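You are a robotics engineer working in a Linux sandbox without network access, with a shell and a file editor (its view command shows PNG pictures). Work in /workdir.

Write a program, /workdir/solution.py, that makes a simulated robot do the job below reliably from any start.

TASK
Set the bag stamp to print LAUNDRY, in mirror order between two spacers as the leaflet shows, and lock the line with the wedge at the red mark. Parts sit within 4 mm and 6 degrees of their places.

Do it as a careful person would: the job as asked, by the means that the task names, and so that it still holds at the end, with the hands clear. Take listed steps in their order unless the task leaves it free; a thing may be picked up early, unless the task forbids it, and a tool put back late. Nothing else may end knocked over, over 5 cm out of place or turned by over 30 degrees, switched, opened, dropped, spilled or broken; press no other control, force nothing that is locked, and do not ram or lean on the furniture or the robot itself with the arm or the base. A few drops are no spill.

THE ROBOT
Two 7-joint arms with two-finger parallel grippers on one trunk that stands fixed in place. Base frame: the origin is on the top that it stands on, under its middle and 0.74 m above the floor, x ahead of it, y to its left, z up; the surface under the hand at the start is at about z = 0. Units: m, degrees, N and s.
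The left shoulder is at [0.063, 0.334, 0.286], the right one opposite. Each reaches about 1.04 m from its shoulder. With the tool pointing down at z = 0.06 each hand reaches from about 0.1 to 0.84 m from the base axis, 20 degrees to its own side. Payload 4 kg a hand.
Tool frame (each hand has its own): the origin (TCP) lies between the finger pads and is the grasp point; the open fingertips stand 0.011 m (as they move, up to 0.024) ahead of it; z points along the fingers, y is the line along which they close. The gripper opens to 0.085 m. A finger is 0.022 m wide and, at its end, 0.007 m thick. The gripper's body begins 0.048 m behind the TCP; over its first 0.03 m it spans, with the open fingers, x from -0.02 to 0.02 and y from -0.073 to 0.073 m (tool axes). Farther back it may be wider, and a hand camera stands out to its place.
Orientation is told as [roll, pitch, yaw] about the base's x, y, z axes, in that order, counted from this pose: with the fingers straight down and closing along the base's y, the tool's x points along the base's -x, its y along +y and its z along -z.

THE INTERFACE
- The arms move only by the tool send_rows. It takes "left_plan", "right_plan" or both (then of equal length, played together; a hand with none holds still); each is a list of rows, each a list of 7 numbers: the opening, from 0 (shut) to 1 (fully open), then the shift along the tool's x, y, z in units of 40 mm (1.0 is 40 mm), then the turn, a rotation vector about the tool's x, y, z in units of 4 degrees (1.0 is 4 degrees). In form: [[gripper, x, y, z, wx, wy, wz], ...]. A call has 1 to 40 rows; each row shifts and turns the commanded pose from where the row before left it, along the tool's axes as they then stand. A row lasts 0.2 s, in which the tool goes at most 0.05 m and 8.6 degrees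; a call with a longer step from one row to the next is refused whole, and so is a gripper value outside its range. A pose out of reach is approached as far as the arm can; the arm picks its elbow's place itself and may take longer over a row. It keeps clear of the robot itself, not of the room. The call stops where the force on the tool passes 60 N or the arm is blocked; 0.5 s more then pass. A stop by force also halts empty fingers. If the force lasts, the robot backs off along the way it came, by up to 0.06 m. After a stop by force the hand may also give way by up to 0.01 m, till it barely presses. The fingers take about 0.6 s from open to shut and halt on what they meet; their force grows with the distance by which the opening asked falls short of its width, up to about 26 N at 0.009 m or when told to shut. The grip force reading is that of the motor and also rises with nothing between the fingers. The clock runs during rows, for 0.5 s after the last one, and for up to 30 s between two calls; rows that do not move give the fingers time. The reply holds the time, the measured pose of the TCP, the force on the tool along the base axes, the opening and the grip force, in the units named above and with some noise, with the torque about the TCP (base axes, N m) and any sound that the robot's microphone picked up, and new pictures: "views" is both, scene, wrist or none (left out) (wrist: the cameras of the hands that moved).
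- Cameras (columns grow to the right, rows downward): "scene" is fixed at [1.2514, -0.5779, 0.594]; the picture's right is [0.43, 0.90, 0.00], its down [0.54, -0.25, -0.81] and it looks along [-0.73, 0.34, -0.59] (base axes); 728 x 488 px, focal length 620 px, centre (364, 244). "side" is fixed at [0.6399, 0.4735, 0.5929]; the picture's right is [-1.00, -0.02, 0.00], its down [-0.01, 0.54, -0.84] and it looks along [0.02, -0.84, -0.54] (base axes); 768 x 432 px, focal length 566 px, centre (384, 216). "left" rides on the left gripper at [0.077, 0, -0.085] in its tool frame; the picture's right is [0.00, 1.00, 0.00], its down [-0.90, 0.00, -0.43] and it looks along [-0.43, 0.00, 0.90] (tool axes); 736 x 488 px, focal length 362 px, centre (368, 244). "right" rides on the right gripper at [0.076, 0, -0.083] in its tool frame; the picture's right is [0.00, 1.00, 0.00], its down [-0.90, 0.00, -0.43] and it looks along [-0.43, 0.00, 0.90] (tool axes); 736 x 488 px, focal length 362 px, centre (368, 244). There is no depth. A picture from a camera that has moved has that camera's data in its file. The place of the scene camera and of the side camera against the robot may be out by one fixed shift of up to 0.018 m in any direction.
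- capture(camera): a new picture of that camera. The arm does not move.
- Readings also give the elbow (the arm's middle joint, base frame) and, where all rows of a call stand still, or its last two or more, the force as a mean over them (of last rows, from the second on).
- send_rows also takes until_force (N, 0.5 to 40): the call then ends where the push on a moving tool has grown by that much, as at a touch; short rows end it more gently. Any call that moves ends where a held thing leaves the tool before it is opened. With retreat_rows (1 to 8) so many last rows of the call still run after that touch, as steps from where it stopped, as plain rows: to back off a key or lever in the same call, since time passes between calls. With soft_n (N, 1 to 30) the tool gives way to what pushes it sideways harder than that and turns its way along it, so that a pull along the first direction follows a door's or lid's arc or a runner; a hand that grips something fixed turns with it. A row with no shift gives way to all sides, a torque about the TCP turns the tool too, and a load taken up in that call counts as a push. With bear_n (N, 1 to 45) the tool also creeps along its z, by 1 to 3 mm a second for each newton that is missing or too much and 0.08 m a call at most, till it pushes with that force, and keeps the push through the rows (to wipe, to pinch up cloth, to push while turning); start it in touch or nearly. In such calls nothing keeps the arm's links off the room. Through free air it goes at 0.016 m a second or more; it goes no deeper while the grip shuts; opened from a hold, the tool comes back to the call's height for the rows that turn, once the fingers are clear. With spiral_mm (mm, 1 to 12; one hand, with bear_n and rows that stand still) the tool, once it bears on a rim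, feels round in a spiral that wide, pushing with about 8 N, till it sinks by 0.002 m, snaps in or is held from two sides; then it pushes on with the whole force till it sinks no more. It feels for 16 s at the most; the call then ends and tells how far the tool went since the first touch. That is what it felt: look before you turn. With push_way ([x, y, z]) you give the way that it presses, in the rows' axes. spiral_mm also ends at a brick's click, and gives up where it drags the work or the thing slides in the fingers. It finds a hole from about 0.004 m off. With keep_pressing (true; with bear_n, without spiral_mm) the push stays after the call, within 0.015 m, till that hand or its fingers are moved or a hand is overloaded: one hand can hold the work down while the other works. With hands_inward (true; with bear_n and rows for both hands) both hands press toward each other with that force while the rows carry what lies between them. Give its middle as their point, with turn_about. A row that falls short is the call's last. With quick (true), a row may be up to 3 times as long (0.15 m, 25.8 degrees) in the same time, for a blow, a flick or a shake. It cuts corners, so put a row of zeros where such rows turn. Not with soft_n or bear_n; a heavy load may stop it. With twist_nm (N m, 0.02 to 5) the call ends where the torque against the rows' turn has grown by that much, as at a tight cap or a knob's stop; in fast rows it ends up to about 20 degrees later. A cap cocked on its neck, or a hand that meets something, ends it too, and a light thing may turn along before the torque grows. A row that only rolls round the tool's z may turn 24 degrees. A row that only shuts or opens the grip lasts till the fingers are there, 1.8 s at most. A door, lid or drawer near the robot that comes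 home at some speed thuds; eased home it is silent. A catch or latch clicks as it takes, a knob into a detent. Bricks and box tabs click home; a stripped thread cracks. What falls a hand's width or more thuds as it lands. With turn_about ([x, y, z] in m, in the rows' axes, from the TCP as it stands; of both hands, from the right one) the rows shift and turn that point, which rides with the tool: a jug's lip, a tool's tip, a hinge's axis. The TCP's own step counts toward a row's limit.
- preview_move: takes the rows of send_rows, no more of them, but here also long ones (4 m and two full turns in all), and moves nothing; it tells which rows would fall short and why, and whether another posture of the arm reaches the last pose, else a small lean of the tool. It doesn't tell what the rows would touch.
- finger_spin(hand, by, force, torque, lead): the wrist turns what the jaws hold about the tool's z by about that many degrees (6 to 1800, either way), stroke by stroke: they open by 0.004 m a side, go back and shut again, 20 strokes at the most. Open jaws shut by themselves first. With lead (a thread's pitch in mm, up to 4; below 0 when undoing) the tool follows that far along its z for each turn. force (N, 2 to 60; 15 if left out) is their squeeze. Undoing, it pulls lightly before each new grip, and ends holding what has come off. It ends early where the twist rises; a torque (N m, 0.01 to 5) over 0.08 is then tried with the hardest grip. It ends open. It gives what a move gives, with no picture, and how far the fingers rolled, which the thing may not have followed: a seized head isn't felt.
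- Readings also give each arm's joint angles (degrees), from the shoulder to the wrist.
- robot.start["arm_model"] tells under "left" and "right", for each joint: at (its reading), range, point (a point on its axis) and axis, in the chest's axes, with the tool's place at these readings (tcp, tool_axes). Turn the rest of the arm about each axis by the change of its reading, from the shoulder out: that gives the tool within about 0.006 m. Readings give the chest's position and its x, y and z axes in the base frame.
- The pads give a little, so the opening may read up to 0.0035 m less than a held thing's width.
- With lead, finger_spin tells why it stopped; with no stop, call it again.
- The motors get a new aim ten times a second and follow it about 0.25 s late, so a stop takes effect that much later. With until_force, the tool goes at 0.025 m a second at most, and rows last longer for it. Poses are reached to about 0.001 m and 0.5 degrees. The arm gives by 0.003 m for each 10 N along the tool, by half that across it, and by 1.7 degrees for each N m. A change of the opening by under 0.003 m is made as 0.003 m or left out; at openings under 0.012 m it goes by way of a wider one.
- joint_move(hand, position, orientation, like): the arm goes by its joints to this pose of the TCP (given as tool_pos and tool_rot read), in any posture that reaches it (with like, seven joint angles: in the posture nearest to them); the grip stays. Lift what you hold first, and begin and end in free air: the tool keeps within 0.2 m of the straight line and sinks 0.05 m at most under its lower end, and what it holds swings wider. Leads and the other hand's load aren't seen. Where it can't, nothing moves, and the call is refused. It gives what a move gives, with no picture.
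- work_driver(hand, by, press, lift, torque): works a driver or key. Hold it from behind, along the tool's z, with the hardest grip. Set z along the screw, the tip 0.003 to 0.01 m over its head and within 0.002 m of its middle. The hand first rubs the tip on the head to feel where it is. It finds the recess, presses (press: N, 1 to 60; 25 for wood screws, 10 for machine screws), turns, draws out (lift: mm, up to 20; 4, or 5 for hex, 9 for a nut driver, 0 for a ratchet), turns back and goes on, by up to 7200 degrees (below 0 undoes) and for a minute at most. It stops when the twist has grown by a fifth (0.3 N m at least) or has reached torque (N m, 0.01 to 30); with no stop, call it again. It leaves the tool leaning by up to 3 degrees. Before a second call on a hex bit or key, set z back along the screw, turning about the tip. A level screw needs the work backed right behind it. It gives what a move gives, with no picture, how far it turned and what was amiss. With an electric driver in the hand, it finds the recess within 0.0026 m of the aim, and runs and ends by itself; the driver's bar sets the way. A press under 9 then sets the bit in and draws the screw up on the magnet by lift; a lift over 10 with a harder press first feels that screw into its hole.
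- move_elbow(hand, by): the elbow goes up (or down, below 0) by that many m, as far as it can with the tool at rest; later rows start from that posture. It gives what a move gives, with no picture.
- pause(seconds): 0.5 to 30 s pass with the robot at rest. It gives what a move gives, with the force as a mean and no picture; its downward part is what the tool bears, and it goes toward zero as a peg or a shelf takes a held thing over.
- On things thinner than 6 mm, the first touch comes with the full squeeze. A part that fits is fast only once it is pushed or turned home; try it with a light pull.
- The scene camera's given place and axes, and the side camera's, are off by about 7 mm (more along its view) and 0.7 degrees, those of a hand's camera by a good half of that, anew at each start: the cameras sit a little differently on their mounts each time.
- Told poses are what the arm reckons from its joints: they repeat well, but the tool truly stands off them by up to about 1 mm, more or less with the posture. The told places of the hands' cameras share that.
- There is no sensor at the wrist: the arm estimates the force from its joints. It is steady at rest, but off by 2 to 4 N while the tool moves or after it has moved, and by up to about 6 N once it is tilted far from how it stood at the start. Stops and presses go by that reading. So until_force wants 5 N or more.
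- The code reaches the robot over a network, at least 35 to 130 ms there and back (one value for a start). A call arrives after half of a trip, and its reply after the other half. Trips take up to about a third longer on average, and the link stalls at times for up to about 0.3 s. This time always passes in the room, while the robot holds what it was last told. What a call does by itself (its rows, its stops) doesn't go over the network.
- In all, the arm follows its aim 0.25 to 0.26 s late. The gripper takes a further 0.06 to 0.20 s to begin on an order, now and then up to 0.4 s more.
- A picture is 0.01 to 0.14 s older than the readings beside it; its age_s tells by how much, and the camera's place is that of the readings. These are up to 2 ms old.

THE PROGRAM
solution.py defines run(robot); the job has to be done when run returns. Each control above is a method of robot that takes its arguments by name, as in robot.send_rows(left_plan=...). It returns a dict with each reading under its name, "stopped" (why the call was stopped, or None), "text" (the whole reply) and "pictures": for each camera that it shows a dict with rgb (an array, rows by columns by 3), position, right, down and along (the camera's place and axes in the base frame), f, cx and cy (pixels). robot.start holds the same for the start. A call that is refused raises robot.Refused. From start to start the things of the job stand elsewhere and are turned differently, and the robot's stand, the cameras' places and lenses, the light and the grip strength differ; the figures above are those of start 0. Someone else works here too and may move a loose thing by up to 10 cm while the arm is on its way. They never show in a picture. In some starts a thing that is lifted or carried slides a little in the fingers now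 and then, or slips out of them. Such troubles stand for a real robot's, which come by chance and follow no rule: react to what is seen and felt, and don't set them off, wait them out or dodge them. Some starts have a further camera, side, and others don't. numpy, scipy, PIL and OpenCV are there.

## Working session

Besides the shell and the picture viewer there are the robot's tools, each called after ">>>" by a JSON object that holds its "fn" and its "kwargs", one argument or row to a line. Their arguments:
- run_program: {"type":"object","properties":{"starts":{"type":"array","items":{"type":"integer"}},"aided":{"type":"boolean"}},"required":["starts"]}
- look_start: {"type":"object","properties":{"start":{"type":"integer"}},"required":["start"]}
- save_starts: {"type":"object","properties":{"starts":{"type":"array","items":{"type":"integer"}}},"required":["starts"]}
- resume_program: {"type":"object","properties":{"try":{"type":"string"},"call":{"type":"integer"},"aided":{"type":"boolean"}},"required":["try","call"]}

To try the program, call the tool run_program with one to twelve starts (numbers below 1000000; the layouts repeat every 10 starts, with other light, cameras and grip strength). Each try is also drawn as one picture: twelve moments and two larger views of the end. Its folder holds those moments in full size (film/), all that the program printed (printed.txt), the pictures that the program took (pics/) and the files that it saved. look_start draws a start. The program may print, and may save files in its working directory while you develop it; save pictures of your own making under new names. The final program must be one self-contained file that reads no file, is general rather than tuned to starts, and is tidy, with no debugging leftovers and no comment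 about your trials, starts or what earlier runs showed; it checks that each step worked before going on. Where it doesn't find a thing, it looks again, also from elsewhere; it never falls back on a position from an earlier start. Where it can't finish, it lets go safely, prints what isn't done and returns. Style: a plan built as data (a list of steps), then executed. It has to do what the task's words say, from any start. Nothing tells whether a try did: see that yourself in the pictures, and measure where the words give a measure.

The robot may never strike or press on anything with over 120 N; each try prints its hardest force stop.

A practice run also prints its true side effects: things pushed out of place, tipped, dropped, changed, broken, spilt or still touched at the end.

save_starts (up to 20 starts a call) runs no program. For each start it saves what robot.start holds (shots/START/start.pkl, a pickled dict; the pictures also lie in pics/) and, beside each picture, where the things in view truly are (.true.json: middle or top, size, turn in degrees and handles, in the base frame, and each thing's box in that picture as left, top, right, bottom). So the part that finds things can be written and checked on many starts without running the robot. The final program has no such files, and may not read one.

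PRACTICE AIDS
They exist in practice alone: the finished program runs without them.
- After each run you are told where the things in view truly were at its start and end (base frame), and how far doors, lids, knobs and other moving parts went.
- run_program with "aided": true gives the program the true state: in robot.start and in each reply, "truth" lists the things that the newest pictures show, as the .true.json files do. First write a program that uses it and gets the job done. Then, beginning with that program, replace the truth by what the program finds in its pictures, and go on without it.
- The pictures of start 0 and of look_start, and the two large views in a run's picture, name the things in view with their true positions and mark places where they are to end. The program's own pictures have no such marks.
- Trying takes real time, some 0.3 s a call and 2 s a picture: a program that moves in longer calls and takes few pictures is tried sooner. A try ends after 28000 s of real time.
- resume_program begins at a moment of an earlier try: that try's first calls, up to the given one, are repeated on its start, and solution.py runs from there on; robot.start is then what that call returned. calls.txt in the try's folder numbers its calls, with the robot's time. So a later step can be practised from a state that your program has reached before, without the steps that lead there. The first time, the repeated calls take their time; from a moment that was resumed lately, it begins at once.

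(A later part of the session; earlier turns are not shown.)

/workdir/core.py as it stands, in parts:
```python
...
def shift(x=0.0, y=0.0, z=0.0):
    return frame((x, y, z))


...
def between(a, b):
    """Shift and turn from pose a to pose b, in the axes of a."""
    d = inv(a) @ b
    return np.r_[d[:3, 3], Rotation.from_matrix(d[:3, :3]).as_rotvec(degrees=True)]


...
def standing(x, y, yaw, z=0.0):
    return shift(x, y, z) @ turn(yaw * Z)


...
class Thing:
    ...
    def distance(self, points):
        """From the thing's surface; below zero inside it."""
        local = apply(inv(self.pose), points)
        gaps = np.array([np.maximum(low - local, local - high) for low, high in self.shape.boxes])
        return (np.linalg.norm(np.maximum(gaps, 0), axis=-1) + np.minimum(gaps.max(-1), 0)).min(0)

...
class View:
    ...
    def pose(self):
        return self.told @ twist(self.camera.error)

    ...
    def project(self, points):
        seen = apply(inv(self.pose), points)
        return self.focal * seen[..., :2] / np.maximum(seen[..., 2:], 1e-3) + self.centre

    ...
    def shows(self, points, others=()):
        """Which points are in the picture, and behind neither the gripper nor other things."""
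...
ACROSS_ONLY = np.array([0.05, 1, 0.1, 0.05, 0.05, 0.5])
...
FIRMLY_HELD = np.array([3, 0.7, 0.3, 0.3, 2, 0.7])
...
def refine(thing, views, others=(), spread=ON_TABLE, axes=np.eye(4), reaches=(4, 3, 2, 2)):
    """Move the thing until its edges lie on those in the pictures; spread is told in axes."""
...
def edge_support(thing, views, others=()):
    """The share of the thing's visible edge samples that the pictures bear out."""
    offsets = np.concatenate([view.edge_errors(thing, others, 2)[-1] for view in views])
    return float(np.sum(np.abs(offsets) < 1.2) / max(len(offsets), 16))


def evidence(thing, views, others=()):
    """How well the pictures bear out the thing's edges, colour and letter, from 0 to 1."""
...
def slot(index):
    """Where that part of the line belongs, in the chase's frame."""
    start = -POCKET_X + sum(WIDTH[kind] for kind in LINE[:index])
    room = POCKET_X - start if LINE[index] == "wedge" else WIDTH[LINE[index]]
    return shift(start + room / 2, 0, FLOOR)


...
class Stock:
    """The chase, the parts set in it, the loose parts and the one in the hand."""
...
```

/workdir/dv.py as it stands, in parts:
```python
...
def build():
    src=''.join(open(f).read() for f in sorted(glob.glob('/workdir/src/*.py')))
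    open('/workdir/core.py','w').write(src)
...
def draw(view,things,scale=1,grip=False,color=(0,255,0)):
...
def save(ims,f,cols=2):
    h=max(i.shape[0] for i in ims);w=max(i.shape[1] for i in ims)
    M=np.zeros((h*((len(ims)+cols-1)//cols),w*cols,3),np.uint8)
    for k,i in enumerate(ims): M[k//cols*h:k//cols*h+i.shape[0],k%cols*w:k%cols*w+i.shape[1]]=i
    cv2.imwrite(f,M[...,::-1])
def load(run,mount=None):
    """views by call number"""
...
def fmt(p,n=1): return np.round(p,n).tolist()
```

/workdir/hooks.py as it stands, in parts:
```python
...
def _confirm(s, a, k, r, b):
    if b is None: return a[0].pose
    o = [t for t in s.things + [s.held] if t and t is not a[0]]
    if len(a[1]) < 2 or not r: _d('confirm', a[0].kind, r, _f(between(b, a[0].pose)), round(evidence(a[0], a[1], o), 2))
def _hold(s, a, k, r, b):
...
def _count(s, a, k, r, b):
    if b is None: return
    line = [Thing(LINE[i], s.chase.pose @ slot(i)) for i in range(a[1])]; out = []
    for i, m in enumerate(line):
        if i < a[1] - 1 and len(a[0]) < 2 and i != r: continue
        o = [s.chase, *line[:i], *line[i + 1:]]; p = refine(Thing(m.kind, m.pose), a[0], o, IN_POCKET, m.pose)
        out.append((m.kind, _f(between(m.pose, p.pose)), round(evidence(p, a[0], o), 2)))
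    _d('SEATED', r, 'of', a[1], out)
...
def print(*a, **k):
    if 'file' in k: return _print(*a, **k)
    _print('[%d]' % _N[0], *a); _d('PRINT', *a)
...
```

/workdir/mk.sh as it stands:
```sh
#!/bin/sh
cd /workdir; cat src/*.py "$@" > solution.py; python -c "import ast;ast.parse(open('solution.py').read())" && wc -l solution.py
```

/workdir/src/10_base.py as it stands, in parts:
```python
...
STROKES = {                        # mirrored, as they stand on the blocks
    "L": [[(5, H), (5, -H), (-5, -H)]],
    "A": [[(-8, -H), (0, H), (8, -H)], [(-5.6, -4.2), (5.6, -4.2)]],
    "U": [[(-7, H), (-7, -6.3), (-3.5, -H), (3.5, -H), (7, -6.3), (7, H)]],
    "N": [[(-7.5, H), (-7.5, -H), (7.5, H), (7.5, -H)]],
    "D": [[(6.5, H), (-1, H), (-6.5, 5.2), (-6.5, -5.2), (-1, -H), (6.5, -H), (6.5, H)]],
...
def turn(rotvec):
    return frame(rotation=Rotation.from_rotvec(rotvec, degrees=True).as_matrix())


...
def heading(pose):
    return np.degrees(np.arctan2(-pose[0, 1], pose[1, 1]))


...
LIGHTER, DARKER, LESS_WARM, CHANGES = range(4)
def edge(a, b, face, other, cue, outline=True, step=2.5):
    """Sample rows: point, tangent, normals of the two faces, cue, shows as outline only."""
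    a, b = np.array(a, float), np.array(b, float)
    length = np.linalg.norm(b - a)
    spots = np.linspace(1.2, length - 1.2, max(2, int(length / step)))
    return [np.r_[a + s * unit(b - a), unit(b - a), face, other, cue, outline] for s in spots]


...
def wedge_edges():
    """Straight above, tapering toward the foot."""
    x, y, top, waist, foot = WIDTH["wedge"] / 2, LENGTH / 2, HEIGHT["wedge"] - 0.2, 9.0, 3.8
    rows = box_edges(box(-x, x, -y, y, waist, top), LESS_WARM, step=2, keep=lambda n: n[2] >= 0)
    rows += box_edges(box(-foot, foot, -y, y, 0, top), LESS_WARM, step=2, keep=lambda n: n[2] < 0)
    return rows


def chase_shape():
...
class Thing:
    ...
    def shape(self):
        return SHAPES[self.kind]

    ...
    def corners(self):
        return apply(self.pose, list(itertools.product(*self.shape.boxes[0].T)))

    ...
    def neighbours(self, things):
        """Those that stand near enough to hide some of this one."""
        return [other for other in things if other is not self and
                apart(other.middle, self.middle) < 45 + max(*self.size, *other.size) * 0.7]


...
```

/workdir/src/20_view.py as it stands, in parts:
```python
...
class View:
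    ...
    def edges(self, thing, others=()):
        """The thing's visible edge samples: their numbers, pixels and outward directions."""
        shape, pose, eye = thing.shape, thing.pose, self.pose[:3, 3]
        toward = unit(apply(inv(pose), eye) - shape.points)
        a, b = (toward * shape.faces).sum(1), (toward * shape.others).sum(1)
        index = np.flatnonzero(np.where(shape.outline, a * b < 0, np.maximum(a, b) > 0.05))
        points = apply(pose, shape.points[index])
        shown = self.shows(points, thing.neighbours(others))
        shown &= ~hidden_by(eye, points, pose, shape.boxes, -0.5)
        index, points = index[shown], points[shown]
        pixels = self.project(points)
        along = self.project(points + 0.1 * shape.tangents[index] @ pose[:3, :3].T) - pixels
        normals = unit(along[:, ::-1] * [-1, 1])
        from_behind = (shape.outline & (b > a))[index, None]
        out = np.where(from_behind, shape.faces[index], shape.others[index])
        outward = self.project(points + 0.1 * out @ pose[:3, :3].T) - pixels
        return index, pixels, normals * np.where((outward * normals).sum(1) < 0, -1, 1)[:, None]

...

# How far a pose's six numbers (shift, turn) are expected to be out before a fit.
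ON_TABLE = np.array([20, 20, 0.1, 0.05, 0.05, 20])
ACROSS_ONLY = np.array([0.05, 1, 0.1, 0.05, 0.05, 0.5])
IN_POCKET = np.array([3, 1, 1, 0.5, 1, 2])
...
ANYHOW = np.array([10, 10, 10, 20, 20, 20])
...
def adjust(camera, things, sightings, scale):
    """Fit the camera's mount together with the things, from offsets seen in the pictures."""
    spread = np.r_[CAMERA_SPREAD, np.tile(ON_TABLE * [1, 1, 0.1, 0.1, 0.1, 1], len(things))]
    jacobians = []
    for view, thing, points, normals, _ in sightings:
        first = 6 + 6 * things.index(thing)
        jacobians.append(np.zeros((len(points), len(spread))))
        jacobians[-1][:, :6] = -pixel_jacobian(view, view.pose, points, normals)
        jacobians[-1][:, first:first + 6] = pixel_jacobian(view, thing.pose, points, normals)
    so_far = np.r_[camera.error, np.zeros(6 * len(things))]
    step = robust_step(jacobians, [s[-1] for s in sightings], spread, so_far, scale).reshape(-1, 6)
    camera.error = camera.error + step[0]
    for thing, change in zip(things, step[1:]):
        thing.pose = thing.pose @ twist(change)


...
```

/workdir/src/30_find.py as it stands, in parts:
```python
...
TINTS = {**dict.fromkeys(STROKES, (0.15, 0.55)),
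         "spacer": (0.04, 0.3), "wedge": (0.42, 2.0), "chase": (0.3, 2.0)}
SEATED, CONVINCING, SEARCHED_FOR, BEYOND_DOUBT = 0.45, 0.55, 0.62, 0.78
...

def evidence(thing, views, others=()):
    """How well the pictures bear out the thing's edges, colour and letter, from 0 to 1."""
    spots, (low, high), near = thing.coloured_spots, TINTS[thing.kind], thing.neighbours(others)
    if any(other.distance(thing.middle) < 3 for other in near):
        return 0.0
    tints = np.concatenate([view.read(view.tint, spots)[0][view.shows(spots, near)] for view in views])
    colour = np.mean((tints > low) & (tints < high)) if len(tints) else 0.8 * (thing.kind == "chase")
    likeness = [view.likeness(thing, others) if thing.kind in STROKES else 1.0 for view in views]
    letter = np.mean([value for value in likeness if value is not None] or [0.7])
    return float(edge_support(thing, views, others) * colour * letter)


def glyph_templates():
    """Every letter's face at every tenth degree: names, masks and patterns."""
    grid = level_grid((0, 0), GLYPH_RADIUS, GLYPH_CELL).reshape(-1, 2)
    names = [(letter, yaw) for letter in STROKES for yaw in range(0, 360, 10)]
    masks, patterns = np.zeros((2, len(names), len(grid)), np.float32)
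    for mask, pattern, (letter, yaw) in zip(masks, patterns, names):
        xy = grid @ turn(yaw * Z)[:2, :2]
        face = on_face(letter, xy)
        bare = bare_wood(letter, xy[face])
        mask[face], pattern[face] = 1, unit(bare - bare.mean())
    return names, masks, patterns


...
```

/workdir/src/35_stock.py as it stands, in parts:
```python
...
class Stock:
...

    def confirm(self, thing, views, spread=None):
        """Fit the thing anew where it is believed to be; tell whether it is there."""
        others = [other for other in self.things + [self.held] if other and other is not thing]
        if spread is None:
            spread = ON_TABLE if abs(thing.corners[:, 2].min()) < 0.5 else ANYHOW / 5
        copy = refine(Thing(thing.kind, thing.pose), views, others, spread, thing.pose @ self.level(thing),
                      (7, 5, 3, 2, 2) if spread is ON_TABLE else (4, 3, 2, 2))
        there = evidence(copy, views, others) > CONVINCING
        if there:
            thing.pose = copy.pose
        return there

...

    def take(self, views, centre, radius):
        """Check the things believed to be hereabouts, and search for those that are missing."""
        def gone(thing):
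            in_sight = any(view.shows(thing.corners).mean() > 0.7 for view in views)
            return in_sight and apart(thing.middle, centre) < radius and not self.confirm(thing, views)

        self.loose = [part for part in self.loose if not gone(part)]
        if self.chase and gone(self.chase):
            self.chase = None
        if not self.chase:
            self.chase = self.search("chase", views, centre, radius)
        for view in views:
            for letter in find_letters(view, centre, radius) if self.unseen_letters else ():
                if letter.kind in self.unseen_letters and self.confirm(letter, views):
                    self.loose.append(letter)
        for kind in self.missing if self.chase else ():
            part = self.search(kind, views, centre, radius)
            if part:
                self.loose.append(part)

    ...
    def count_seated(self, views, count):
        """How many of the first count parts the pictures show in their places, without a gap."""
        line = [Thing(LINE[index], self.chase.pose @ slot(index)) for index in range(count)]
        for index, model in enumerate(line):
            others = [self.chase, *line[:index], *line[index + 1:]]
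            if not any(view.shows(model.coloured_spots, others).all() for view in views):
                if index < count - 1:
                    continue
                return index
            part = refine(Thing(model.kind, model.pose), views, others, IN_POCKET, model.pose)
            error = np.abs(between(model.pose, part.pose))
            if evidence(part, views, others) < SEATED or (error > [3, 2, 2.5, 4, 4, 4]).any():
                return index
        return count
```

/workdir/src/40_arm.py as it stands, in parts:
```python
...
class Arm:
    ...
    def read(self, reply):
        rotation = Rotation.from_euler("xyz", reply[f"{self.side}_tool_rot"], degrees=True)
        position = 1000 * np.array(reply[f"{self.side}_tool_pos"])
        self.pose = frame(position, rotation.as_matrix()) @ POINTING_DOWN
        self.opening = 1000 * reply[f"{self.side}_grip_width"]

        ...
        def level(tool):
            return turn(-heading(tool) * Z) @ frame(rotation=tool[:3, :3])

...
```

```bash
cd /workdir; grep -v "feel\|joints" runs/007_start100/dbg.txt | cut -c1-190 | head -120
```

```text
[21] TAKE 6 missing [] new [('spacer', [476.5, -29.3, 11.0], 0, 0.83), ('spacer', [461.5, -86.4, 11.0], 0, 0.79), ('wedge', [689.5, -342.3, 12.0], 0, 0.95)] cam [-0.46, 4.25, 1.08, -0.05, -0
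[33] TAKE 4 missing [] new [] cam [-0.46, 4.25, 1.08, -0.05, -0.17, -0.19]
[33] PICK spacer [462.0, -86.0, 11.0] tilt 0 cost 0 lean 0 w 30 None [256.0, 0.0, 37.0, -10.0]
[36] confirm spacer True [0.9, 0.7, -0.0, 0.0, 0.0, -0.6] 0.81
[43] hold [-1.6, -0.2, -0.1, -0.0, 1.8, -0.1] 0.93
[43] confirm chase True [0.0, 0.5, -0.1, -0.0, -0.0, 0.0] 0.79
[46] hold [-0.0, 0.6, -0.1, 0.0, -0.1, -0.1] 1.0
[46] confirm chase True [0.0, 0.1, -0.1, 0.0, -0.0, -0.1] 0.79
[49] hold [-0.0, 0.1, -0.1, 0.0, -0.0, -0.0] 1.0
[49] confirm chase True [0.0, 0.0, -0.1, 0.0, -0.0, 0.0] 0.79
[53] STOPPED stopped in row 3 (right hand): the force on the tool changed by as much as was asked; the commanded pose now lies on the row's line, as far along as t
[58] confirm chase True [-0.1, -0.2, -0.3, 0.4, 0.3, 0.0] 0.77
[58] SEATED 1 of 1 [('spacer', [0.8, -0.2, 0.2, 0.1, 0.6, 0.1], 0.82)]
[58] PICK Y [770.0, -416.0, 12.0] tilt 0 cost 52 lean 10 w 30 ([570.0, -508.0, 0.0], 0) [65.0, -7.0, 58.0, -39.0]
[61] confirm Y False [0.0, 0.0, 0.0, 0.0, 0.0, 0.0] -0.0
[61] PRINT the Y is not where it was; looking again
[75] confirm Y False [0.0, 0.0, 0.0, 0.0, 0.0, 0.0] 0.0
[75] TAKE 4 missing [] new [('Y', [725.6, -370.0, 12.4], 0, 0.85)] cam [0.05, 4.36, 1.03, -0.03, -0.24, -0.22]
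[75] PICK Y [726.0, -370.0, 12.0] tilt 0 cost 0 lean 0 w 30 None [66.0, 0.0, 67.0, -32.0]
[78] confirm Y True [-0.1, -0.1, -0.0, 0.0, 0.0, 0.5] 0.87
[85] hold [-1.6, -0.1, -0.2, -0.0, 0.8, -0.2] 1.0
[85] confirm chase True [-0.0, 0.1, -0.0, -0.0, 0.0, 0.0] 0.8
[88] hold [-0.1, 0.0, -0.2, 0.0, -0.1, -0.1] 1.0
[88] confirm chase True [0.0, 0.1, -0.1, -0.0, -0.0, -0.0] 0.8
[91] hold [-0.1, 0.0, -0.2, 0.0, -0.1, -0.0] 1.0
[91] confirm chase True [0.0, 0.0, -0.0, -0.0, -0.0, 0.0] 0.8
[95] STOPPED stopped in row 3 (right hand): the force on the tool changed by as much as was asked; the commanded pose now lies on the row's line, as far along as t
[100] confirm chase True [0.2, -0.2, 0.2, -0.1, -0.0, -0.1] 0.77
[100] SEATED 2 of 2 [('Y', [0.6, 0.2, 0.2, -0.0, -0.2, 0.2], 0.92)]
[100] PICK R [709.0, -227.0, 12.0] tilt 0 cost 0 lean 0 w 30 None [73.0, -0.0, 65.0, -16.0]
[103] confirm R True [0.8, -0.2, -0.0, 0.0, 0.0, 0.4] 0.91
[110] hold [-1.4, -0.1, -0.2, -0.0, 0.7, -0.2] 0.97
[110] confirm chase True [-0.0, 0.1, -0.0, -0.0, 0.0, 0.0] 0.79
[113] hold [-0.1, 0.0, -0.1, 0.0, 0.0, -0.0] 0.91
[113] confirm chase True [-0.0, -0.0, -0.0, -0.0, 0.0, 0.0] 0.8
[116] STOPPED stopped in row 3 (right hand): the force on the tool changed by as much as was asked; the commanded pose now lies on the row's line, as far along as t
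[121] confirm chase True [0.2, 0.1, 0.1, 0.0, 0.1, -0.0] 0.78
[121] SEATED 3 of 3 [('R', [1.0, -0.2, -0.0, 0.1, -0.4, 0.2], 0.87)]
[121] PICK D [359.0, -216.0, 13.0] tilt 0 cost 1 lean 0 w 30 None [411.0, -0.0, 18.0, -123.0]
[124] confirm D True [-0.8, -0.2, -0.0, -0.0, 0.0, -0.5] 0.9
[131] hold [-1.0, -0.1, -0.3, 0.0, 0.4, 0.0] 0.95
[131] confirm chase True [-0.0, -0.1, -0.0, -0.0, 0.0, -0.0] 0.8
[134] hold [-0.1, 0.0, -0.2, 0.0, -0.1, -0.0] 0.94
[134] confirm chase True [-0.0, 0.0, -0.0, -0.0, 0.0, 0.0] 0.8
[142] confirm chase True [-0.2, -0.2, 0.1, 0.0, -0.1, -0.0] 0.78
[142] SEATED 4 of 4 [('D', [1.0, 0.1, 0.1, -0.1, -0.3, 0.1], 0.9)]
[142] PICK N [843.0, -447.0, 12.0] tilt 0 cost 60 lean 30 w 30 ([570.0, -510.0, 0.0], 0) [55.0, -31.0, 49.0, -68.0]
[145] confirm N True [-0.8, 0.2, -0.0, -0.0, -0.0, -0.1] 0.92
[152] hold [0.9, -0.1, -0.8, -0.2, -0.5, -0.5] 1.0
[154] STOPPED stopped in row 7 (right hand): the force on the tool changed by as much as was asked; the commanded pose now lies on the row's line, as far along as t
[158] confirm N True [-1.5, -0.6, -0.0, 0.0, -0.0, -0.1] 0.88
[158] PICK N [571.0, -511.0, 12.0] tilt 0 cost 0 lean 0 w 30 None [189.0, -0.0, 46.0, -45.0]
[161] confirm N True [-0.2, 0.2, -0.0, 0.0, 0.0, 0.2] 0.87
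[168] hold [-1.3, -0.1, -0.1, 0.0, 0.8, -0.3] 0.92
[168] confirm chase True [-0.0, 0.2, -0.0, -0.0, 0.0, -0.0] 0.8
[171] hold [-0.0, 0.1, -0.3, 0.1, -0.3, -0.1] 0.91
[171] confirm chase True [-0.0, 0.0, -0.1, -0.0, 0.0, -0.0] 0.8
[174] STOPPED stopped in row 3 (right hand): the force on the tool changed by as much as was asked; the commanded pose now lies on the row's line, as far along as t
[179] confirm chase True [-0.1, -0.3, 0.2, -0.1, 0.0, 0.0] 0.79
[179] SEATED 5 of 5 [('N', [0.2, -0.3, -0.2, 0.0, -0.1, -0.0], 0.94)]
[179] PICK U [451.0, -250.0, 13.0] tilt 0 cost 1 lean 0 w 30 None [332.0, -0.0, 28.0, 96.0]
[182] confirm U True [0.1, -1.1, -0.0, 0.0, 0.0, -0.1] 0.89
[189] hold [-1.1, -0.0, -0.2, 0.0, 0.2, -0.0] 0.91
[189] confirm chase True [-0.1, 0.1, -0.1, -0.0, 0.0, 0.0] 0.97
[192] hold [-0.1, -0.0, -0.2, 0.0, -0.1, -0.0] 0.85
[192] confirm chase False [0.0, 0.0, 0.0, 0.0, -0.0, 0.0] 0.98
[192] PRINT the chase is not where it was; looking again
[195] STOPPED stopped in row 25 (right hand): the force on the tool changed by as much as was asked; the commanded pose now lies on the row's line, as far along as 
[209] TAKE 4 missing [] new [('U', [571.1, -507.9, 12.4], 0, 0.9)] cam [0.05, 4.36, 1.03, -0.03, -0.24, -0.22]
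[221] confirm chase False [0.0, 0.0, 0.0, 0.0, 0.0, -0.0] 0.67
[221] TAKE 4 missing [] new [] cam [0.05, 4.36, 1.03, -0.03, -0.24, -0.22]
[224] confirm chase True [0.0, 0.0, -0.1, 0.0, 0.0, 0.0] 0.84
[224] SEATED 5 of 5 [('N', [0.9, -0.4, -0.0, 0.1, -0.3, -0.3], 0.87)]
[224] PICK U [571.0, -508.0, 12.0] tilt 0 cost 1 lean 0 w 30 None [190.0, -0.0, 46.0, 45.0]
[227] confirm U True [-0.1, -0.4, -0.0, 0.0, 0.0, 0.0] 0.91
[234] hold [-0.3, -0.0, -0.2, 0.0, 0.1, -0.1] 0.93
[234] confirm chase True [-0.1, 0.0, -0.2, 0.0, 0.0, 0.0] 0.86
[237] hold [-0.0, 0.0, -0.1, 0.1, -0.1, -0.0] 0.88
[237] confirm chase True [-0.1, 0.2, -0.2, -0.0, 0.0, -0.0] 0.98
[245] confirm chase True [-0.1, 0.1, -0.4, 0.2, 0.1, 0.0] 0.79
[245] SEATED 6 of 6 [('U', [0.6, -0.3, 0.1, -0.0, 0.1, -0.1], 0.97)]
[245] PICK A [423.0, -297.0, 13.0] tilt 0 cost 1 lean 0 w 30 None [366.0, 0.0, 24.0, 41.0]
[248] confirm A True [0.7, -0.1, -0.0, 0.0, 0.0, -0.3] 0.91
[255] hold [-0.9, -0.1, -0.2, 0.0, -0.0, -0.2] 0.97
[255] confirm chase True [-0.0, -0.2, 0.0, -0.0, -0.0, -0.0] 1.0
[258] hold [-0.1, 0.0, -0.1, 0.0, -0.0, -0.1] 0.91
[258] confirm chase True [0.0, -0.1, -0.0, -0.0, 0.0, 0.0] 1.0
[266] confirm chase True [0.1, 0.5, 0.3, -0.1, -0.0, -0.0] 0.8
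[266] SEATED 7 of 7 [('A', [1.1, -0.1, -0.3, 0.1, -0.0, 0.0], 0.95)]
[266] PICK L [806.0, -341.0, 12.0] tilt 0 cost 56 lean 20 w 18 ([570.0, -508.0, 0.0], 0) [69.0, -19.0, 51.0, -57.0]
[269] confirm L True [-0.0, 0.2, -0.0, -0.0, -0.0, 0.1] 0.93
[276] hold [0.1, -1.0, -2.6, 0.3, 0.0, -0.1] 1.0
[282] confirm L True [-0.1, 2.0, -0.0, -0.0, -0.0, -0.3] 0.89
[282] PICK L [571.0, -509.0, 12.0] tilt 0 cost 1 lean 0 w 30 None [193.0, 0.0, 46.0, -135.0]
[285] confirm L True [0.6, -0.7, -0.0, -0.0, 0.0, 0.0] 0.9
[292] hold [-0.8, 0.1, -0.1, 0.0, 0.8, -0.0] 0.91
[292] confirm chase True [-0.0, -0.4, -0.0, -0.0, -0.0, -0.0] 1.0
[295] hold [-0.0, -0.0, -0.1, -0.0, -0.1, -0.1] 0.93
[295] confirm chase True [-0.0, 0.2, -0.0, -0.0, 0.0, 0.0] 1.0
[298] STOPPED stopped in row 3 (right hand): the force on the tool changed by as much as was asked; the commanded pose now lies on the row's line, as far along as t
[303] confirm chase True [0.1, -0.1, -0.1, 0.1, -0.1, 0.0] 0.8
[303] SEATED 8 of 8 [('L', [0.7, -0.3, 0.2, 0.0, -0.3, -0.0], 0.97)]
[303] PICK spacer [476.0, -29.0, 11.0] tilt 0 cost 0 lean 0 w 30 None [214.0, 0.0, 43.0, 37.0]
[306] confirm spacer True [0.6, -0.1, -0.0, -0.0, -0.0, 0.0] 0.86
[313] hold [0.1, 0.1, -0.1, -0.0, 1.2, -0.2] 0.91
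[313] confirm chase True [-0.0, -0.3, 0.0, -0.0, -0.0, 0.0] 1.0
[316] hold [0.0, 0.1, -0.1, -0.0, -0.1, -0.1] 1.0
[316] confirm chase True [-0.0, 0.2, -0.0, -0.0, 0.0, 0.0] 1.0
[319] hold [-0.0, -0.1, -0.0, 0.0, -0.0, -0.0] 1.0
[319] confirm chase True [0.0, 0.0, -0.1, -0.0, 0.1, -0.0] 1.0
[323] STOPPED stopped in row 3 (right hand): the force on the tool changed by as much as was asked; the commanded pose now lies on the row's line, as far along as t
[328] confirm chase True [0.2, 0.1, 0.1, 0.0, -0.0, 0.0] 0.8
[328] SEATED 9 of 9 [('spacer', [0.7, -0.2, -0.3, 0.0, 0.0, 0.6], 1.0)]
[328] PICK wedge [690.0, -343.0, 12.0] tilt 0 cost 51 lean 0 w 10 ([570.0, -290.0, 0.0], 0) [103.0, -0.0, 59.0, -49.0]
[331] confirm wedge True [-0.2, -0.2, -0.0, 0.0, -0.0, -0.4] 1.0
[338] hold [-0.1, 2.4, -1.5, 3.1, -0.0, -0.0] 1.0
[344] confirm wedge True [0.1, -2.6, -0.0, 0.0, -0.0, 0.0] 1.0
[344] PICK wedge [572.0, -292.0, 12.0] tilt 0 cost 1 lean 0 w 30 None [213.0, 0.0, 43.0, 45.0]
[347] confirm wedge False [0.0, 0.0, 0.0, 0.0, 0.0, 0.0] 0.33
[347] PRINT the wedge is not where it was; looking again
```

```bash
cd /workdir; grep "feel\|joints" runs/007_start100/dbg.txt | cut -c1-150 | sed -n 1,24p; grep STOPPED runs/007_start100/dbg.txt | head -1; cat >> dv.py <<'E'
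def loadrun(run):
    V,st,log=load(run); snap=pickle.load(open(glob.glob(f'/workdir/runs/{run}*/snap.pkl')[0],'rb'))
    cam=next(iter(V.values())).camera; cam.error,cam.table_warmth=snap[-1][-2:]
    return V,st,log,snap
def crop(view,things,pt,size=500,scale=2):
    c=view.project(np.asarray(pt,float))*scale
    return cv2.getRectSubPix(draw(view,things,scale),(size,size),(float(c[0]),float(c[1])))
E
cat > t_b.py <<'E'
from dv import *
V,st,log,snap=loadrun('007_start100')
print([l for l in log[52][2]['text'].split('\n') if 'stopped' in l])
w=Thing('wedge',standing(572,-292,-131)); refine(w,[V[347]])
ch=Thing('chase',snap[2][5])
print(V[347].read(V[347].tint,w.coloured_spots)[0].round(2),V[347].read(V[347].image,w.coloured_spots)[0].round(0)[:3])
print(V[192].read(V[192].tint,ch.coloured_spots)[0].round(2),V[192].shows(ch.coloured_spots))
save([draw(V[347],[w]),draw(V[192],[ch])],'v/a.png',2)
E
python t_b.py
```

```text
[38] feel [0.0, 0.7, -0.1, -0.2, -0.1, 0.3] [-0.5, 1.5, -1.0]
[39]   joints [46.0, 44.0, 24.0, 100.0, -25.0, 41.0, 11.0] w 30.0
[44] feel [-0.0, -0.6, -0.2, -0.3, -0.1, -0.0] [-0.3, 1.8, -0.6]
[47] feel [0.2, -0.8, -0.5, -0.3, -0.0, 0.1] [0.0, 1.7, -0.4]
[50] feel [0.3, -0.2, -0.4, 0.2, -0.2, 0.1] [-0.3, 1.7, -0.5]
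[51] feel [-0.5, -0.2, -0.1, 0.2, -0.2, 0.1] [0.7, 0.5, -0.5]
[52] feel [0.2, -0.1, -0.1, -0.2, 0.1, 0.0] [-0.1, 1.7, -0.9]
[53] feel [0.1, -0.0, -2.8, -0.1, -0.0, 0.0] [-1.1, 1.8, 0.1]
[80] feel [0.4, 0.2, 0.7, 0.3, -0.2, -0.0] [1.1, 0.4, -0.8]
[81]   joints [8.0, 66.0, 33.0, 50.0, -32.0, 71.0, -17.0] w 30.0
[86] feel [0.5, 0.3, -0.2, 0.2, -0.4, -0.2] [0.5, -0.3, -0.1]
[89] feel [0.4, 0.6, -0.1, -0.2, 0.1, 0.0] [0.6, -0.3, 0.5]
[92] feel [-0.1, -0.7, 0.1, -0.2, 0.1, -0.0] [0.5, -1.2, 0.5]
[93] feel [0.6, -0.6, 0.0, -0.1, 0.1, 0.1] [1.3, -0.2, 1.7]
[94] feel [0.1, -0.0, 0.2, 0.3, -0.1, 0.1] [-0.3, 0.0, -1.5]
[95] feel [0.1, -0.2, -2.8, 0.2, -0.1, 0.0] [-0.2, 0.5, -0.6]
[105] feel [0.1, -0.1, -0.7, 0.3, 0.1, -0.0] [-0.2, 0.8, -0.4]
[106]   joints [18.0, 64.0, 26.0, 53.0, -26.0, 68.0, -2.0] w 30.0
[111] feel [-0.2, 0.7, 0.6, 0.1, -0.2, 0.0] [0.9, 1.7, 1.2]
[114] feel [-0.2, 0.2, -0.3, 0.2, -0.3, 0.0] [0.2, -0.7, 1.2]
[115] feel [0.4, -0.0, -0.1, -0.2, 0.0, 0.0] [0.6, 1.5, 0.8]
[116] feel [0.5, -0.1, -2.7, -0.2, -0.1, 0.0] [-0.1, 1.5, 1.2]
[126] feel [0.3, -0.1, -0.3, -0.3, 0.1, 0.2] [0.7, 1.8, -2.4]
[127]   joints [53.0, 38.0, 46.0, 131.0, -55.0, 33.0, -67.0] w 30.0
[53] STOPPED stopped in row 3 (right hand): the force on the tool changed by as much as was asked; the commanded pose now lies on the row's line, as far along as t
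["stopped in row 3 (right hand): the force on the tool changed by as much as was asked; the commanded pose now lies on the row's line, as far along as the tool got"]
[0.4  0.42 0.45 0.4  0.41 0.45 0.39 0.41 0.45] [[182. 117. 108.]
 [181. 113. 103.]
 [189. 109. 100.]]
[0.66 0.65 0.64] [ True  True  True]
```

View /workdir/v/a.png

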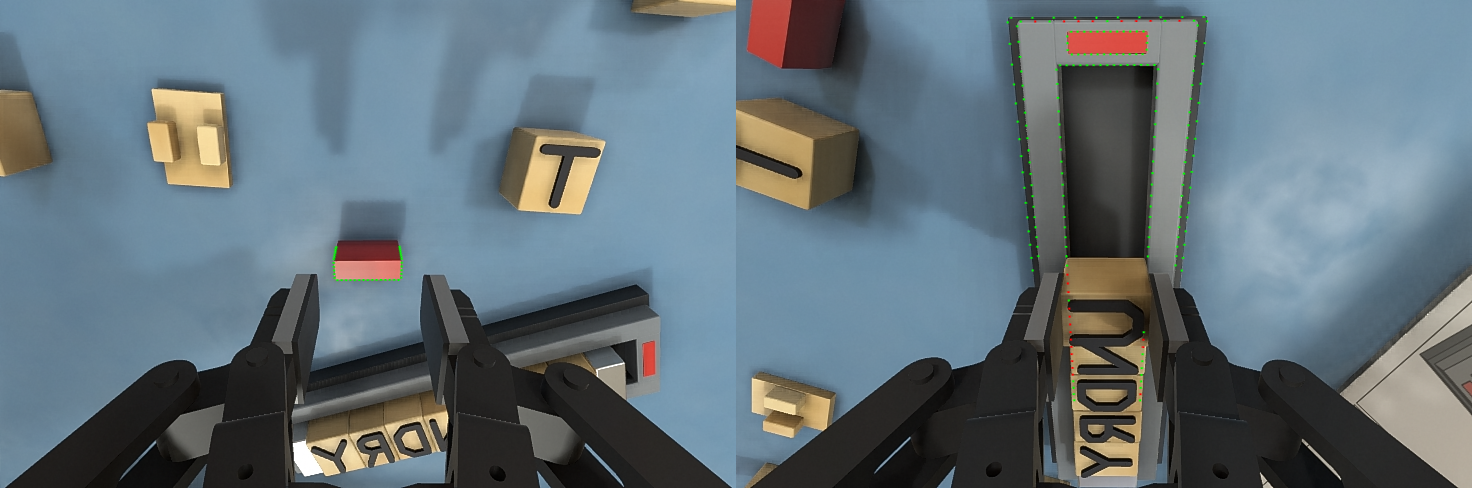

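```bash
cd /workdir; cat > t_b.py <<'E'
from dv import *
V,st,log,snap=loadrun('007_start100')
S=Stock(); S.chase=Thing('chase',snap[2][5]); S.set_count=5; v=V[192]
held=Thing('U',S.chase.pose@slot(5)@shift(3.5,0,14)); refine(held,[v],S.things,FIRMLY_HELD,v.tool); S.held=held
o=S.line+[held]
for z in (0,-.5,-1):
  c=Thing('chase',shift(z=z)@S.chase.pose); refine(c,[v],o,ACROSS_ONLY,c.pose@S.level(c),(4,3,2,2))
  print(fmt(between(S.chase.pose,c.pose)),evidence(c,[v],o),edge_support(c,[v],o),[round(float(t.distance(c.middle)),1) for t in o], c.middle)
print(fmt(S.chase.pose[:3,3]),[ (s[0],fmt(s[5][:3,3]) if s[5] is not None else None) for s in snap[:6]])
E
python t_b.py
```

```text
[0.1, 0.0, -0.0, -0.0, 0.0, -0.1] 0.976878612716763 0.976878612716763 [83.2, 58.3, 38.4, 17.8, 5.0, 21.2] [ 550.47255683 -390.12918182    3.76609005]
[0.1, 0.0, -0.4, -0.0, -0.0, -0.0] 0.976878612716763 0.976878612716763 [83.3, 58.3, 38.5, 17.9, 5.4, 21.6] [ 550.48032556 -390.14503142    3.35784681]
[0.1, 0.0, -0.8, -0.0, -0.0, -0.0] 0.9367816091954023 0.9367816091954023 [83.3, 58.4, 38.5, 18.1, 5.8, 21.9] [ 550.48141399 -390.16889432    2.93044573]
[550.4, -390.1, -1.2] [(21, None), (33, [550.3, -390.5, -0.2]), (75, [550.4, -390.1, -1.2]), (209, [550.3, -390.1, -1.1]), (221, [549.4, -390.7, -0.3]), (361, [550.8, -390.4, -0.9])]
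```

```bash
cd /workdir; python - <<'E'
def sub(p,*pairs):
    p='/workdir/src/'+p; s=open(p).read()
    for a,b in pairs:
        assert a in s,(p,a)
        s=s.replace(a,b)
    open(p,'w').write(s)
open('/workdir/ed.py','w').write('''def sub(p,*pairs):
    p='/workdir/src/'+p; s=open(p).read()
    for a,b in pairs:
        assert a in s,(p,a)
        s=s.replace(a,b)
    open(p,'w').write(s)
def cut(p,a,b,new):
    p='/workdir/src/'+p; s=open(p).read()
    i=s.index(a); j=s.index(b,i) if b else len(s)
    open(p,'w').write(s[:i]+new+s[j:])
''')
from ed import *
sub('10_base.py',('''step=2, keep=lambda n: n[2] < 0)
''','''step=2, keep=lambda n: n[2] < 0)
    for i, j in itertools.product((1, -1), repeat=2):
        rows += edge((i * x, j * y, waist), (i * foot, j * y, 0), i * X, j * Y, LESS_WARM, step=1.5)
'''))
sub('20_view.py',("ON_TABLE = np.array([20, 20, 0.1, 0.05, 0.05, 20])","ON_TABLE = np.array([20, 20, FIXED, FIXED, FIXED, 20])"),
("ACROSS_ONLY = np.array([0.05, 1, 0.1, 0.05, 0.05, 0.5])","ACROSS_ONLY = np.array([FIXED, 1, FIXED, FIXED, FIXED, 0.5])"),
("out before a fit.\n","out before a fit.\nFIXED = 1e-3\n"),
("ON_TABLE * [1, 1, 0.1, 0.1, 0.1, 1]","ON_TABLE"),
("pose, shape.boxes, -0.5)","pose, shape.boxes, -1.3)"))
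cut('30_find.py','def evidence','def glyph_templates','''def shape_support(thing, views, others=()):
    """How well the pictures bear out the thing's edges and its letter, from 0 to 1."""
    likeness = [view.likeness(thing, others) if thing.kind in STROKES else 1.0 for view in views]
    letter = np.mean([value for value in likeness if value is not None] or [0.7])
    return float(edge_support(thing, views, others) * letter)


def evidence(thing, views, others=()):
    """The same, counting also that it has its colour and does not stand inside another thing."""
    spots, (low, high), near = thing.coloured_spots, TINTS[thing.kind], thing.neighbours(others)
    tints = np.concatenate([view.read(view.tint, spots)[0][view.shows(spots, near)] for view in views])
    if not len(tints) or any(other.distance(thing.middle) < 3 for other in near):
        return 0.0
    return shape_support(thing, views, others) * float(np.mean((tints > low) & (tints < high)))


''')
sub('30_find.py',('"wedge": (0.42, 2.0), "chase": (0.3, 2.0)','"wedge": (0.35, 2.0), "chase": (0.25, 2.0)'))
cut('35_stock.py','    def confirm(','    def take(','''    def confirm(self, thing, views, spread=ON_TABLE):
        """Fit the thing anew where it is believed to be; tell whether it is there."""
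        others = [other for other in self.things + [self.held] if other and other is not thing]
        copy, axes = Thing(thing.kind, thing.pose), turn(heading(thing.pose) * Z)
        if np.ptp(np.sort(thing.corners[:, 2])[:4]) > 0.1:
            spread = ANYHOW / 5
        refine(copy, views, others, spread, axes, (4, 3, 2, 2) if spread is ACROSS_ONLY else (7, 5, 3, 2, 2))
        there = shape_support(copy, views, others) > CONVINCING
        if there:
            thing.pose = copy.pose
        return there

''')
sub('35_stock.py',("if evidence(part, views, others) < SEATED","if shape_support(part, views, others) < SEATED"))
E
sed -i 's/round(evidence(a\[0\], a\[1\], o), 2)/round(shape_support(a[0], a[1], o), 2)/; s/round(evidence(p, a\[0\], o), 2)/round(shape_support(p, a[0], o), 2)/; s/r\[.stopped.\]\[:150\]/r["stopped"][:95]/' hooks.py; ./mk.sh hooks.py
```

```text
1608 solution.py
```

>>> {"fn": "run_program", "kwargs": {
  "starts": [101,105,108]
}}

```text
start 101: the program ran to its end; ended at 631 s after 461 calls; force stops 0; side effects: none; picture: runs/008_start101/film.png
truly, at the start (base frame, m): stamp chase middle [0.505, -0.309, 0.011], turned 113.0 degrees; spacer block middle [0.611, -0.165, 0.011], turned 62.0 degrees; letter y block middle [0.345, -0.208, 0.014], turned -121.0 degrees; letter r block middle [0.815, -0.471, 0.014], turned -31.0 degrees; letter d block middle [0.565, -0.099, 0.014], turned 168.0 degrees; letter n block middle [0.763, -0.333, 0.014], turned -26.0 degrees; letter u block middle [0.617, -0.232, 0.014], turned 16.0 degrees; letter a block middle [0.707, -0.391, 0.014], turned 24.0 degrees; letter l block middle [0.688, -0.497, 0.014], turned -16.0 degrees; spacer block middle [0.595, -0.438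, 0.011], turned 4.0 degrees; locking wedge middle [0.415, -0.133, 0.012], turned 153.0 degrees; leaflet middle [0.355, -0.564, 0.133], turned 135.0 degrees; letter p block middle [0.496, -0.149, 0.014], turned 135.0 degrees; leaflet middle [0.219, -0.743, 0.133], turned -45.0 degrees; letter t block middle [0.657, -0.31, 0.014], turned -45.0 degrees; teal t-shirt middle [0.126, 0.14, 0.025], its own corners (two of the hem, then the upper outer ends) [[0.145, 0.192, 0.006], [0.127, 0.133, 0.005], [0.059, 0.161, 0.004], [0.238, 0.09, 0.005]], the middle of its top edge [0.119, 0.083, 0.005], 22% lying open
truly, at the end (base frame, m): stamp chase middle [0.506, -0.309, 0.011], turned 113.0 degrees; spacer block middle [0.541, -0.391, 0.021], turned 113.0 degrees; letter y block middle [0.533, -0.374, 0.024], turned 113.0 degrees; letter r block middle [0.524, -0.353, 0.024], turned 113.0 degrees; letter d block middle [0.516, -0.334, 0.024], turned 113.0 degrees; letter n block middle [0.508, -0.314, 0.024], turned -67.0 degrees; letter u block middle [0.499, -0.293, 0.024], turned 113.0 degrees; letter a block middle [0.49, -0.272, 0.024], turned 113.0 degrees; letter l block middle [0.481, -0.253, 0.024], turned 113.0 degrees; spacer block middle [0.475, -0.237, 0.021], turned 113.0 degrees; locking wedge middle [0.471, -0.226, 0.022], turned 113.0 degrees; letter t block middle [0.657, -0.31, 0.014], turned -45.0 degrees; letter p block middle [0.496, -0.149, 0.014], turned 135.0 degrees; letter v block middle [0.734, -0.281, 0.014], turned 135.0 degrees; leaflet middle [0.355, -0.564, 0.133], turned 135.0 degrees; teal t-shirt middle [0.126, 0.14, 0.025], its own corners (two of the hem, then the upper outer ends) [[0.145, 0.192, 0.006], [0.127, 0.133, 0.005],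 [0.059, 0.161, 0.004], [0.238, 0.09, 0.005]], the middle of its top edge [0.119, 0.083, 0.005], 22% lying open
[129] the D does not go into the pocket; looking again
[196] the N does not go into the pocket; looking again
[242] the N does not go into the pocket; looking again
[288] the N does not go into the pocket; looking again
[458] The stamp is set to print LAUNDRY and locked.

start 105: the program ran to its end; ended at 651 s after 451 calls; force stops 0; side effects: none; picture: runs/008_start105/film.png
truly, at the start (base frame, m): stamp chase middle [0.467, -0.316, 0.011], turned 163.0 degrees; spacer block middle [0.363, -0.08, 0.011], turned 73.0 degrees; letter y block middle [0.46, -0.115, 0.014], turned -23.0 degrees; letter r block middle [0.898, -0.458, 0.014], turned 47.0 degrees; letter d block middle [0.445, -0.033, 0.014], turned -125.0 degrees; letter n block middle [0.688, -0.362, 0.014], turned 88.0 degrees; letter u block middle [0.502, -0.085, 0.014], turned 68.0 degrees; letter a block middle [0.608, -0.124, 0.014], turned 134.0 degrees; letter l block middle [0.754, -0.497, 0.014], turned 35.0 degrees; spacer block middle [0.796, -0.309, 0.011], turned -13.0 degrees; locking wedge middle [0.326, -0.245, 0.012], turned 55.0 degrees; leaflet middle [0.371, -0.55, 0.133], turned 143.0 degrees; letter p block middle [0.496, -0.149, 0.014], turned 135.0 degrees; leaflet middle [0.218, -0.743, 0.133], turned -45.0 degrees; letter t block middle [0.657, -0.31, 0.014], turned -45.0 degrees; teal t-shirt middle [0.126, 0.14, 0.025], its own corners (two of the hem, then the upper outer ends) [[0.145, 0.192, 0.006], [0.127, 0.133, 0.005], [0.059, 0.161, 0.004], [0.238, 0.09, 0.005]], the middle of its top edge [0.119, 0.083, 0.005], 22%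 lying open
truly, at the end (base frame, m): stamp chase middle [0.467, -0.316, 0.011], turned 163.0 degrees; spacer block middle [0.552, -0.343, 0.021], turned -17.0 degrees; letter y block middle [0.534, -0.337, 0.024], turned 163.0 degrees; letter r block middle [0.513, -0.33, 0.024], turned 163.0 degrees; letter d block middle [0.493, -0.324, 0.024], turned 163.0 degrees; letter n block middle [0.472, -0.318, 0.024], turned 163.0 degrees; letter u block middle [0.451, -0.31, 0.024], turned 163.0 degrees; letter a block middle [0.429, -0.304, 0.024], turned 163.0 degrees; letter l block middle [0.408, -0.298, 0.024], turned 163.0 degrees; spacer block middle [0.393, -0.292, 0.021], turned -17.0 degrees; locking wedge middle [0.382, -0.289, 0.022], turned -17.0 degrees; letter p block middle [0.494, -0.149, 0.014], turned 135.0 degrees; letter t block middle [0.657, -0.31, 0.014], turned -45.0 degrees; leaflet middle [0.372, -0.55, 0.133], turned 143.0 degrees; letter v block middle [0.734, -0.281, 0.014], turned 135.0 degrees; teal t-shirt middle [0.126, 0.14, 0.025], its own corners (two of the hem, then the upper outer ends) [[0.145, 0.192, 0.006], [0.127, 0.133, 0.005], [0.059, 0.161, 0.004], [0.238, 0.09, 0.005]], the middle of its top edge [0.119, 0.083, 0.005], 22% lying open
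[41] stopped in row 16 (right hand): the held thing left the tool; the commanded pose is now the measured one; looking again
solution.py:966: RuntimeWarning: invalid value encountered in arccos
  dip = np.arccos(min(1, (self.forearm ** 2 + length ** 2 - self.upper_arm ** 2)
[173] stopped in row 3 (right hand): the held thing left the tool; the commanded pose is now the measured one; looking again
[324] the spacer does not go into the pocket; looking again
[363] stopped in row 4 (right hand): the held thing left the tool; the commanded pose is now the measured one; looking again
[448] The stamp is set to print LAUNDRY and locked.

start 108: the program ran to its end; ended at 419 s after 305 calls; force stops 0; side effects: none; picture: runs/008_start108/film.png
truly, at the start (base frame, m): stamp chase middle [0.509, -0.321, 0.011], turned 152.0 degrees; spacer block middle [0.546, -0.16, 0.011], turned -82.0 degrees; letter y block middle [0.595, -0.262, 0.014], turned 103.0 degrees; letter r block middle [0.753, -0.369, 0.014], turned -114.0 degrees; letter d block middle [0.396, -0.097, 0.014], turned -69.0 degrees; letter n block middle [0.63, -0.42, 0.014], turned -75.0 degrees; letter u block middle [0.51, -0.008, 0.014], turned -143.0 degrees; letter a block middle [0.361, -0.181, 0.014], turned -48.0 degrees; letter l block middle [0.877, -0.433, 0.014], turned 177.0 degrees; spacer block middle [0.701, -0.338, 0.011], turned 97.0 degrees; locking wedge middle [0.615, -0.109, 0.012], turned -50.0 degrees; leaflet middle [0.392, -0.529, 0.133], turned 147.0 degrees; letter t block middle [0.657, -0.31, 0.014], turned -45.0 degrees; letter p block middle [0.496, -0.149, 0.014], turned 135.0 degrees; leaflet middle [0.218, -0.743, 0.133], turned -45.0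 degrees; letter v block middle [0.734, -0.281, 0.014], turned 135.0 degrees
truly, at the end (base frame, m): stamp chase middle [0.509, -0.321, 0.011], turned 152.0 degrees; spacer block middle [0.441, -0.285, 0.021], turned 152.0 degrees; letter y block middle [0.572, -0.353, 0.024], turned 152.0 degrees; letter r block middle [0.552, -0.343, 0.024], turned 152.0 degrees; letter d block middle [0.534, -0.333, 0.024], turned 152.0 degrees; letter n block middle [0.514, -0.323, 0.024], turned -28.0 degrees; letter u block middle [0.494, -0.313, 0.024], turned 152.0 degrees; letter a block middle [0.474, -0.302, 0.024], turned 152.0 degrees; letter l block middle [0.455, -0.292, 0.024], turned 152.0 degrees; spacer block middle [0.589, -0.363, 0.021], turned 152.0 degrees; locking wedge middle [0.43, -0.279, 0.022], turned -28.0 degrees; letter t block middle [0.657, -0.31, 0.014], turned -45.0 degrees; letter p block middle [0.496, -0.149, 0.014], turned 135.0 degrees; leaflet middle [0.392, -0.529, 0.133], turned 147.0 degrees; letter v block middle [0.734, -0.281, 0.014], turned 135.0 degrees; teal t-shirt middle [0.126, 0.14, 0.025], its own corners (two of the hem, then the upper outer ends) [[0.145, 0.192, 0.006], [0.127, 0.133, 0.005], [0.059, 0.161, 0.004], [0.238, 0.09, 0.005]], the middle of its top edge [0.119, 0.083, 0.005], 22% lying open
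[183] the L is not where it was; looking again
[186] the hand did not get to where it was sent; looking again
[189] the hand did not get to where it was sent; looking again
[192] the hand did not get to where it was sent; looking again
[302] The stamp is set to print LAUNDRY and locked.
```

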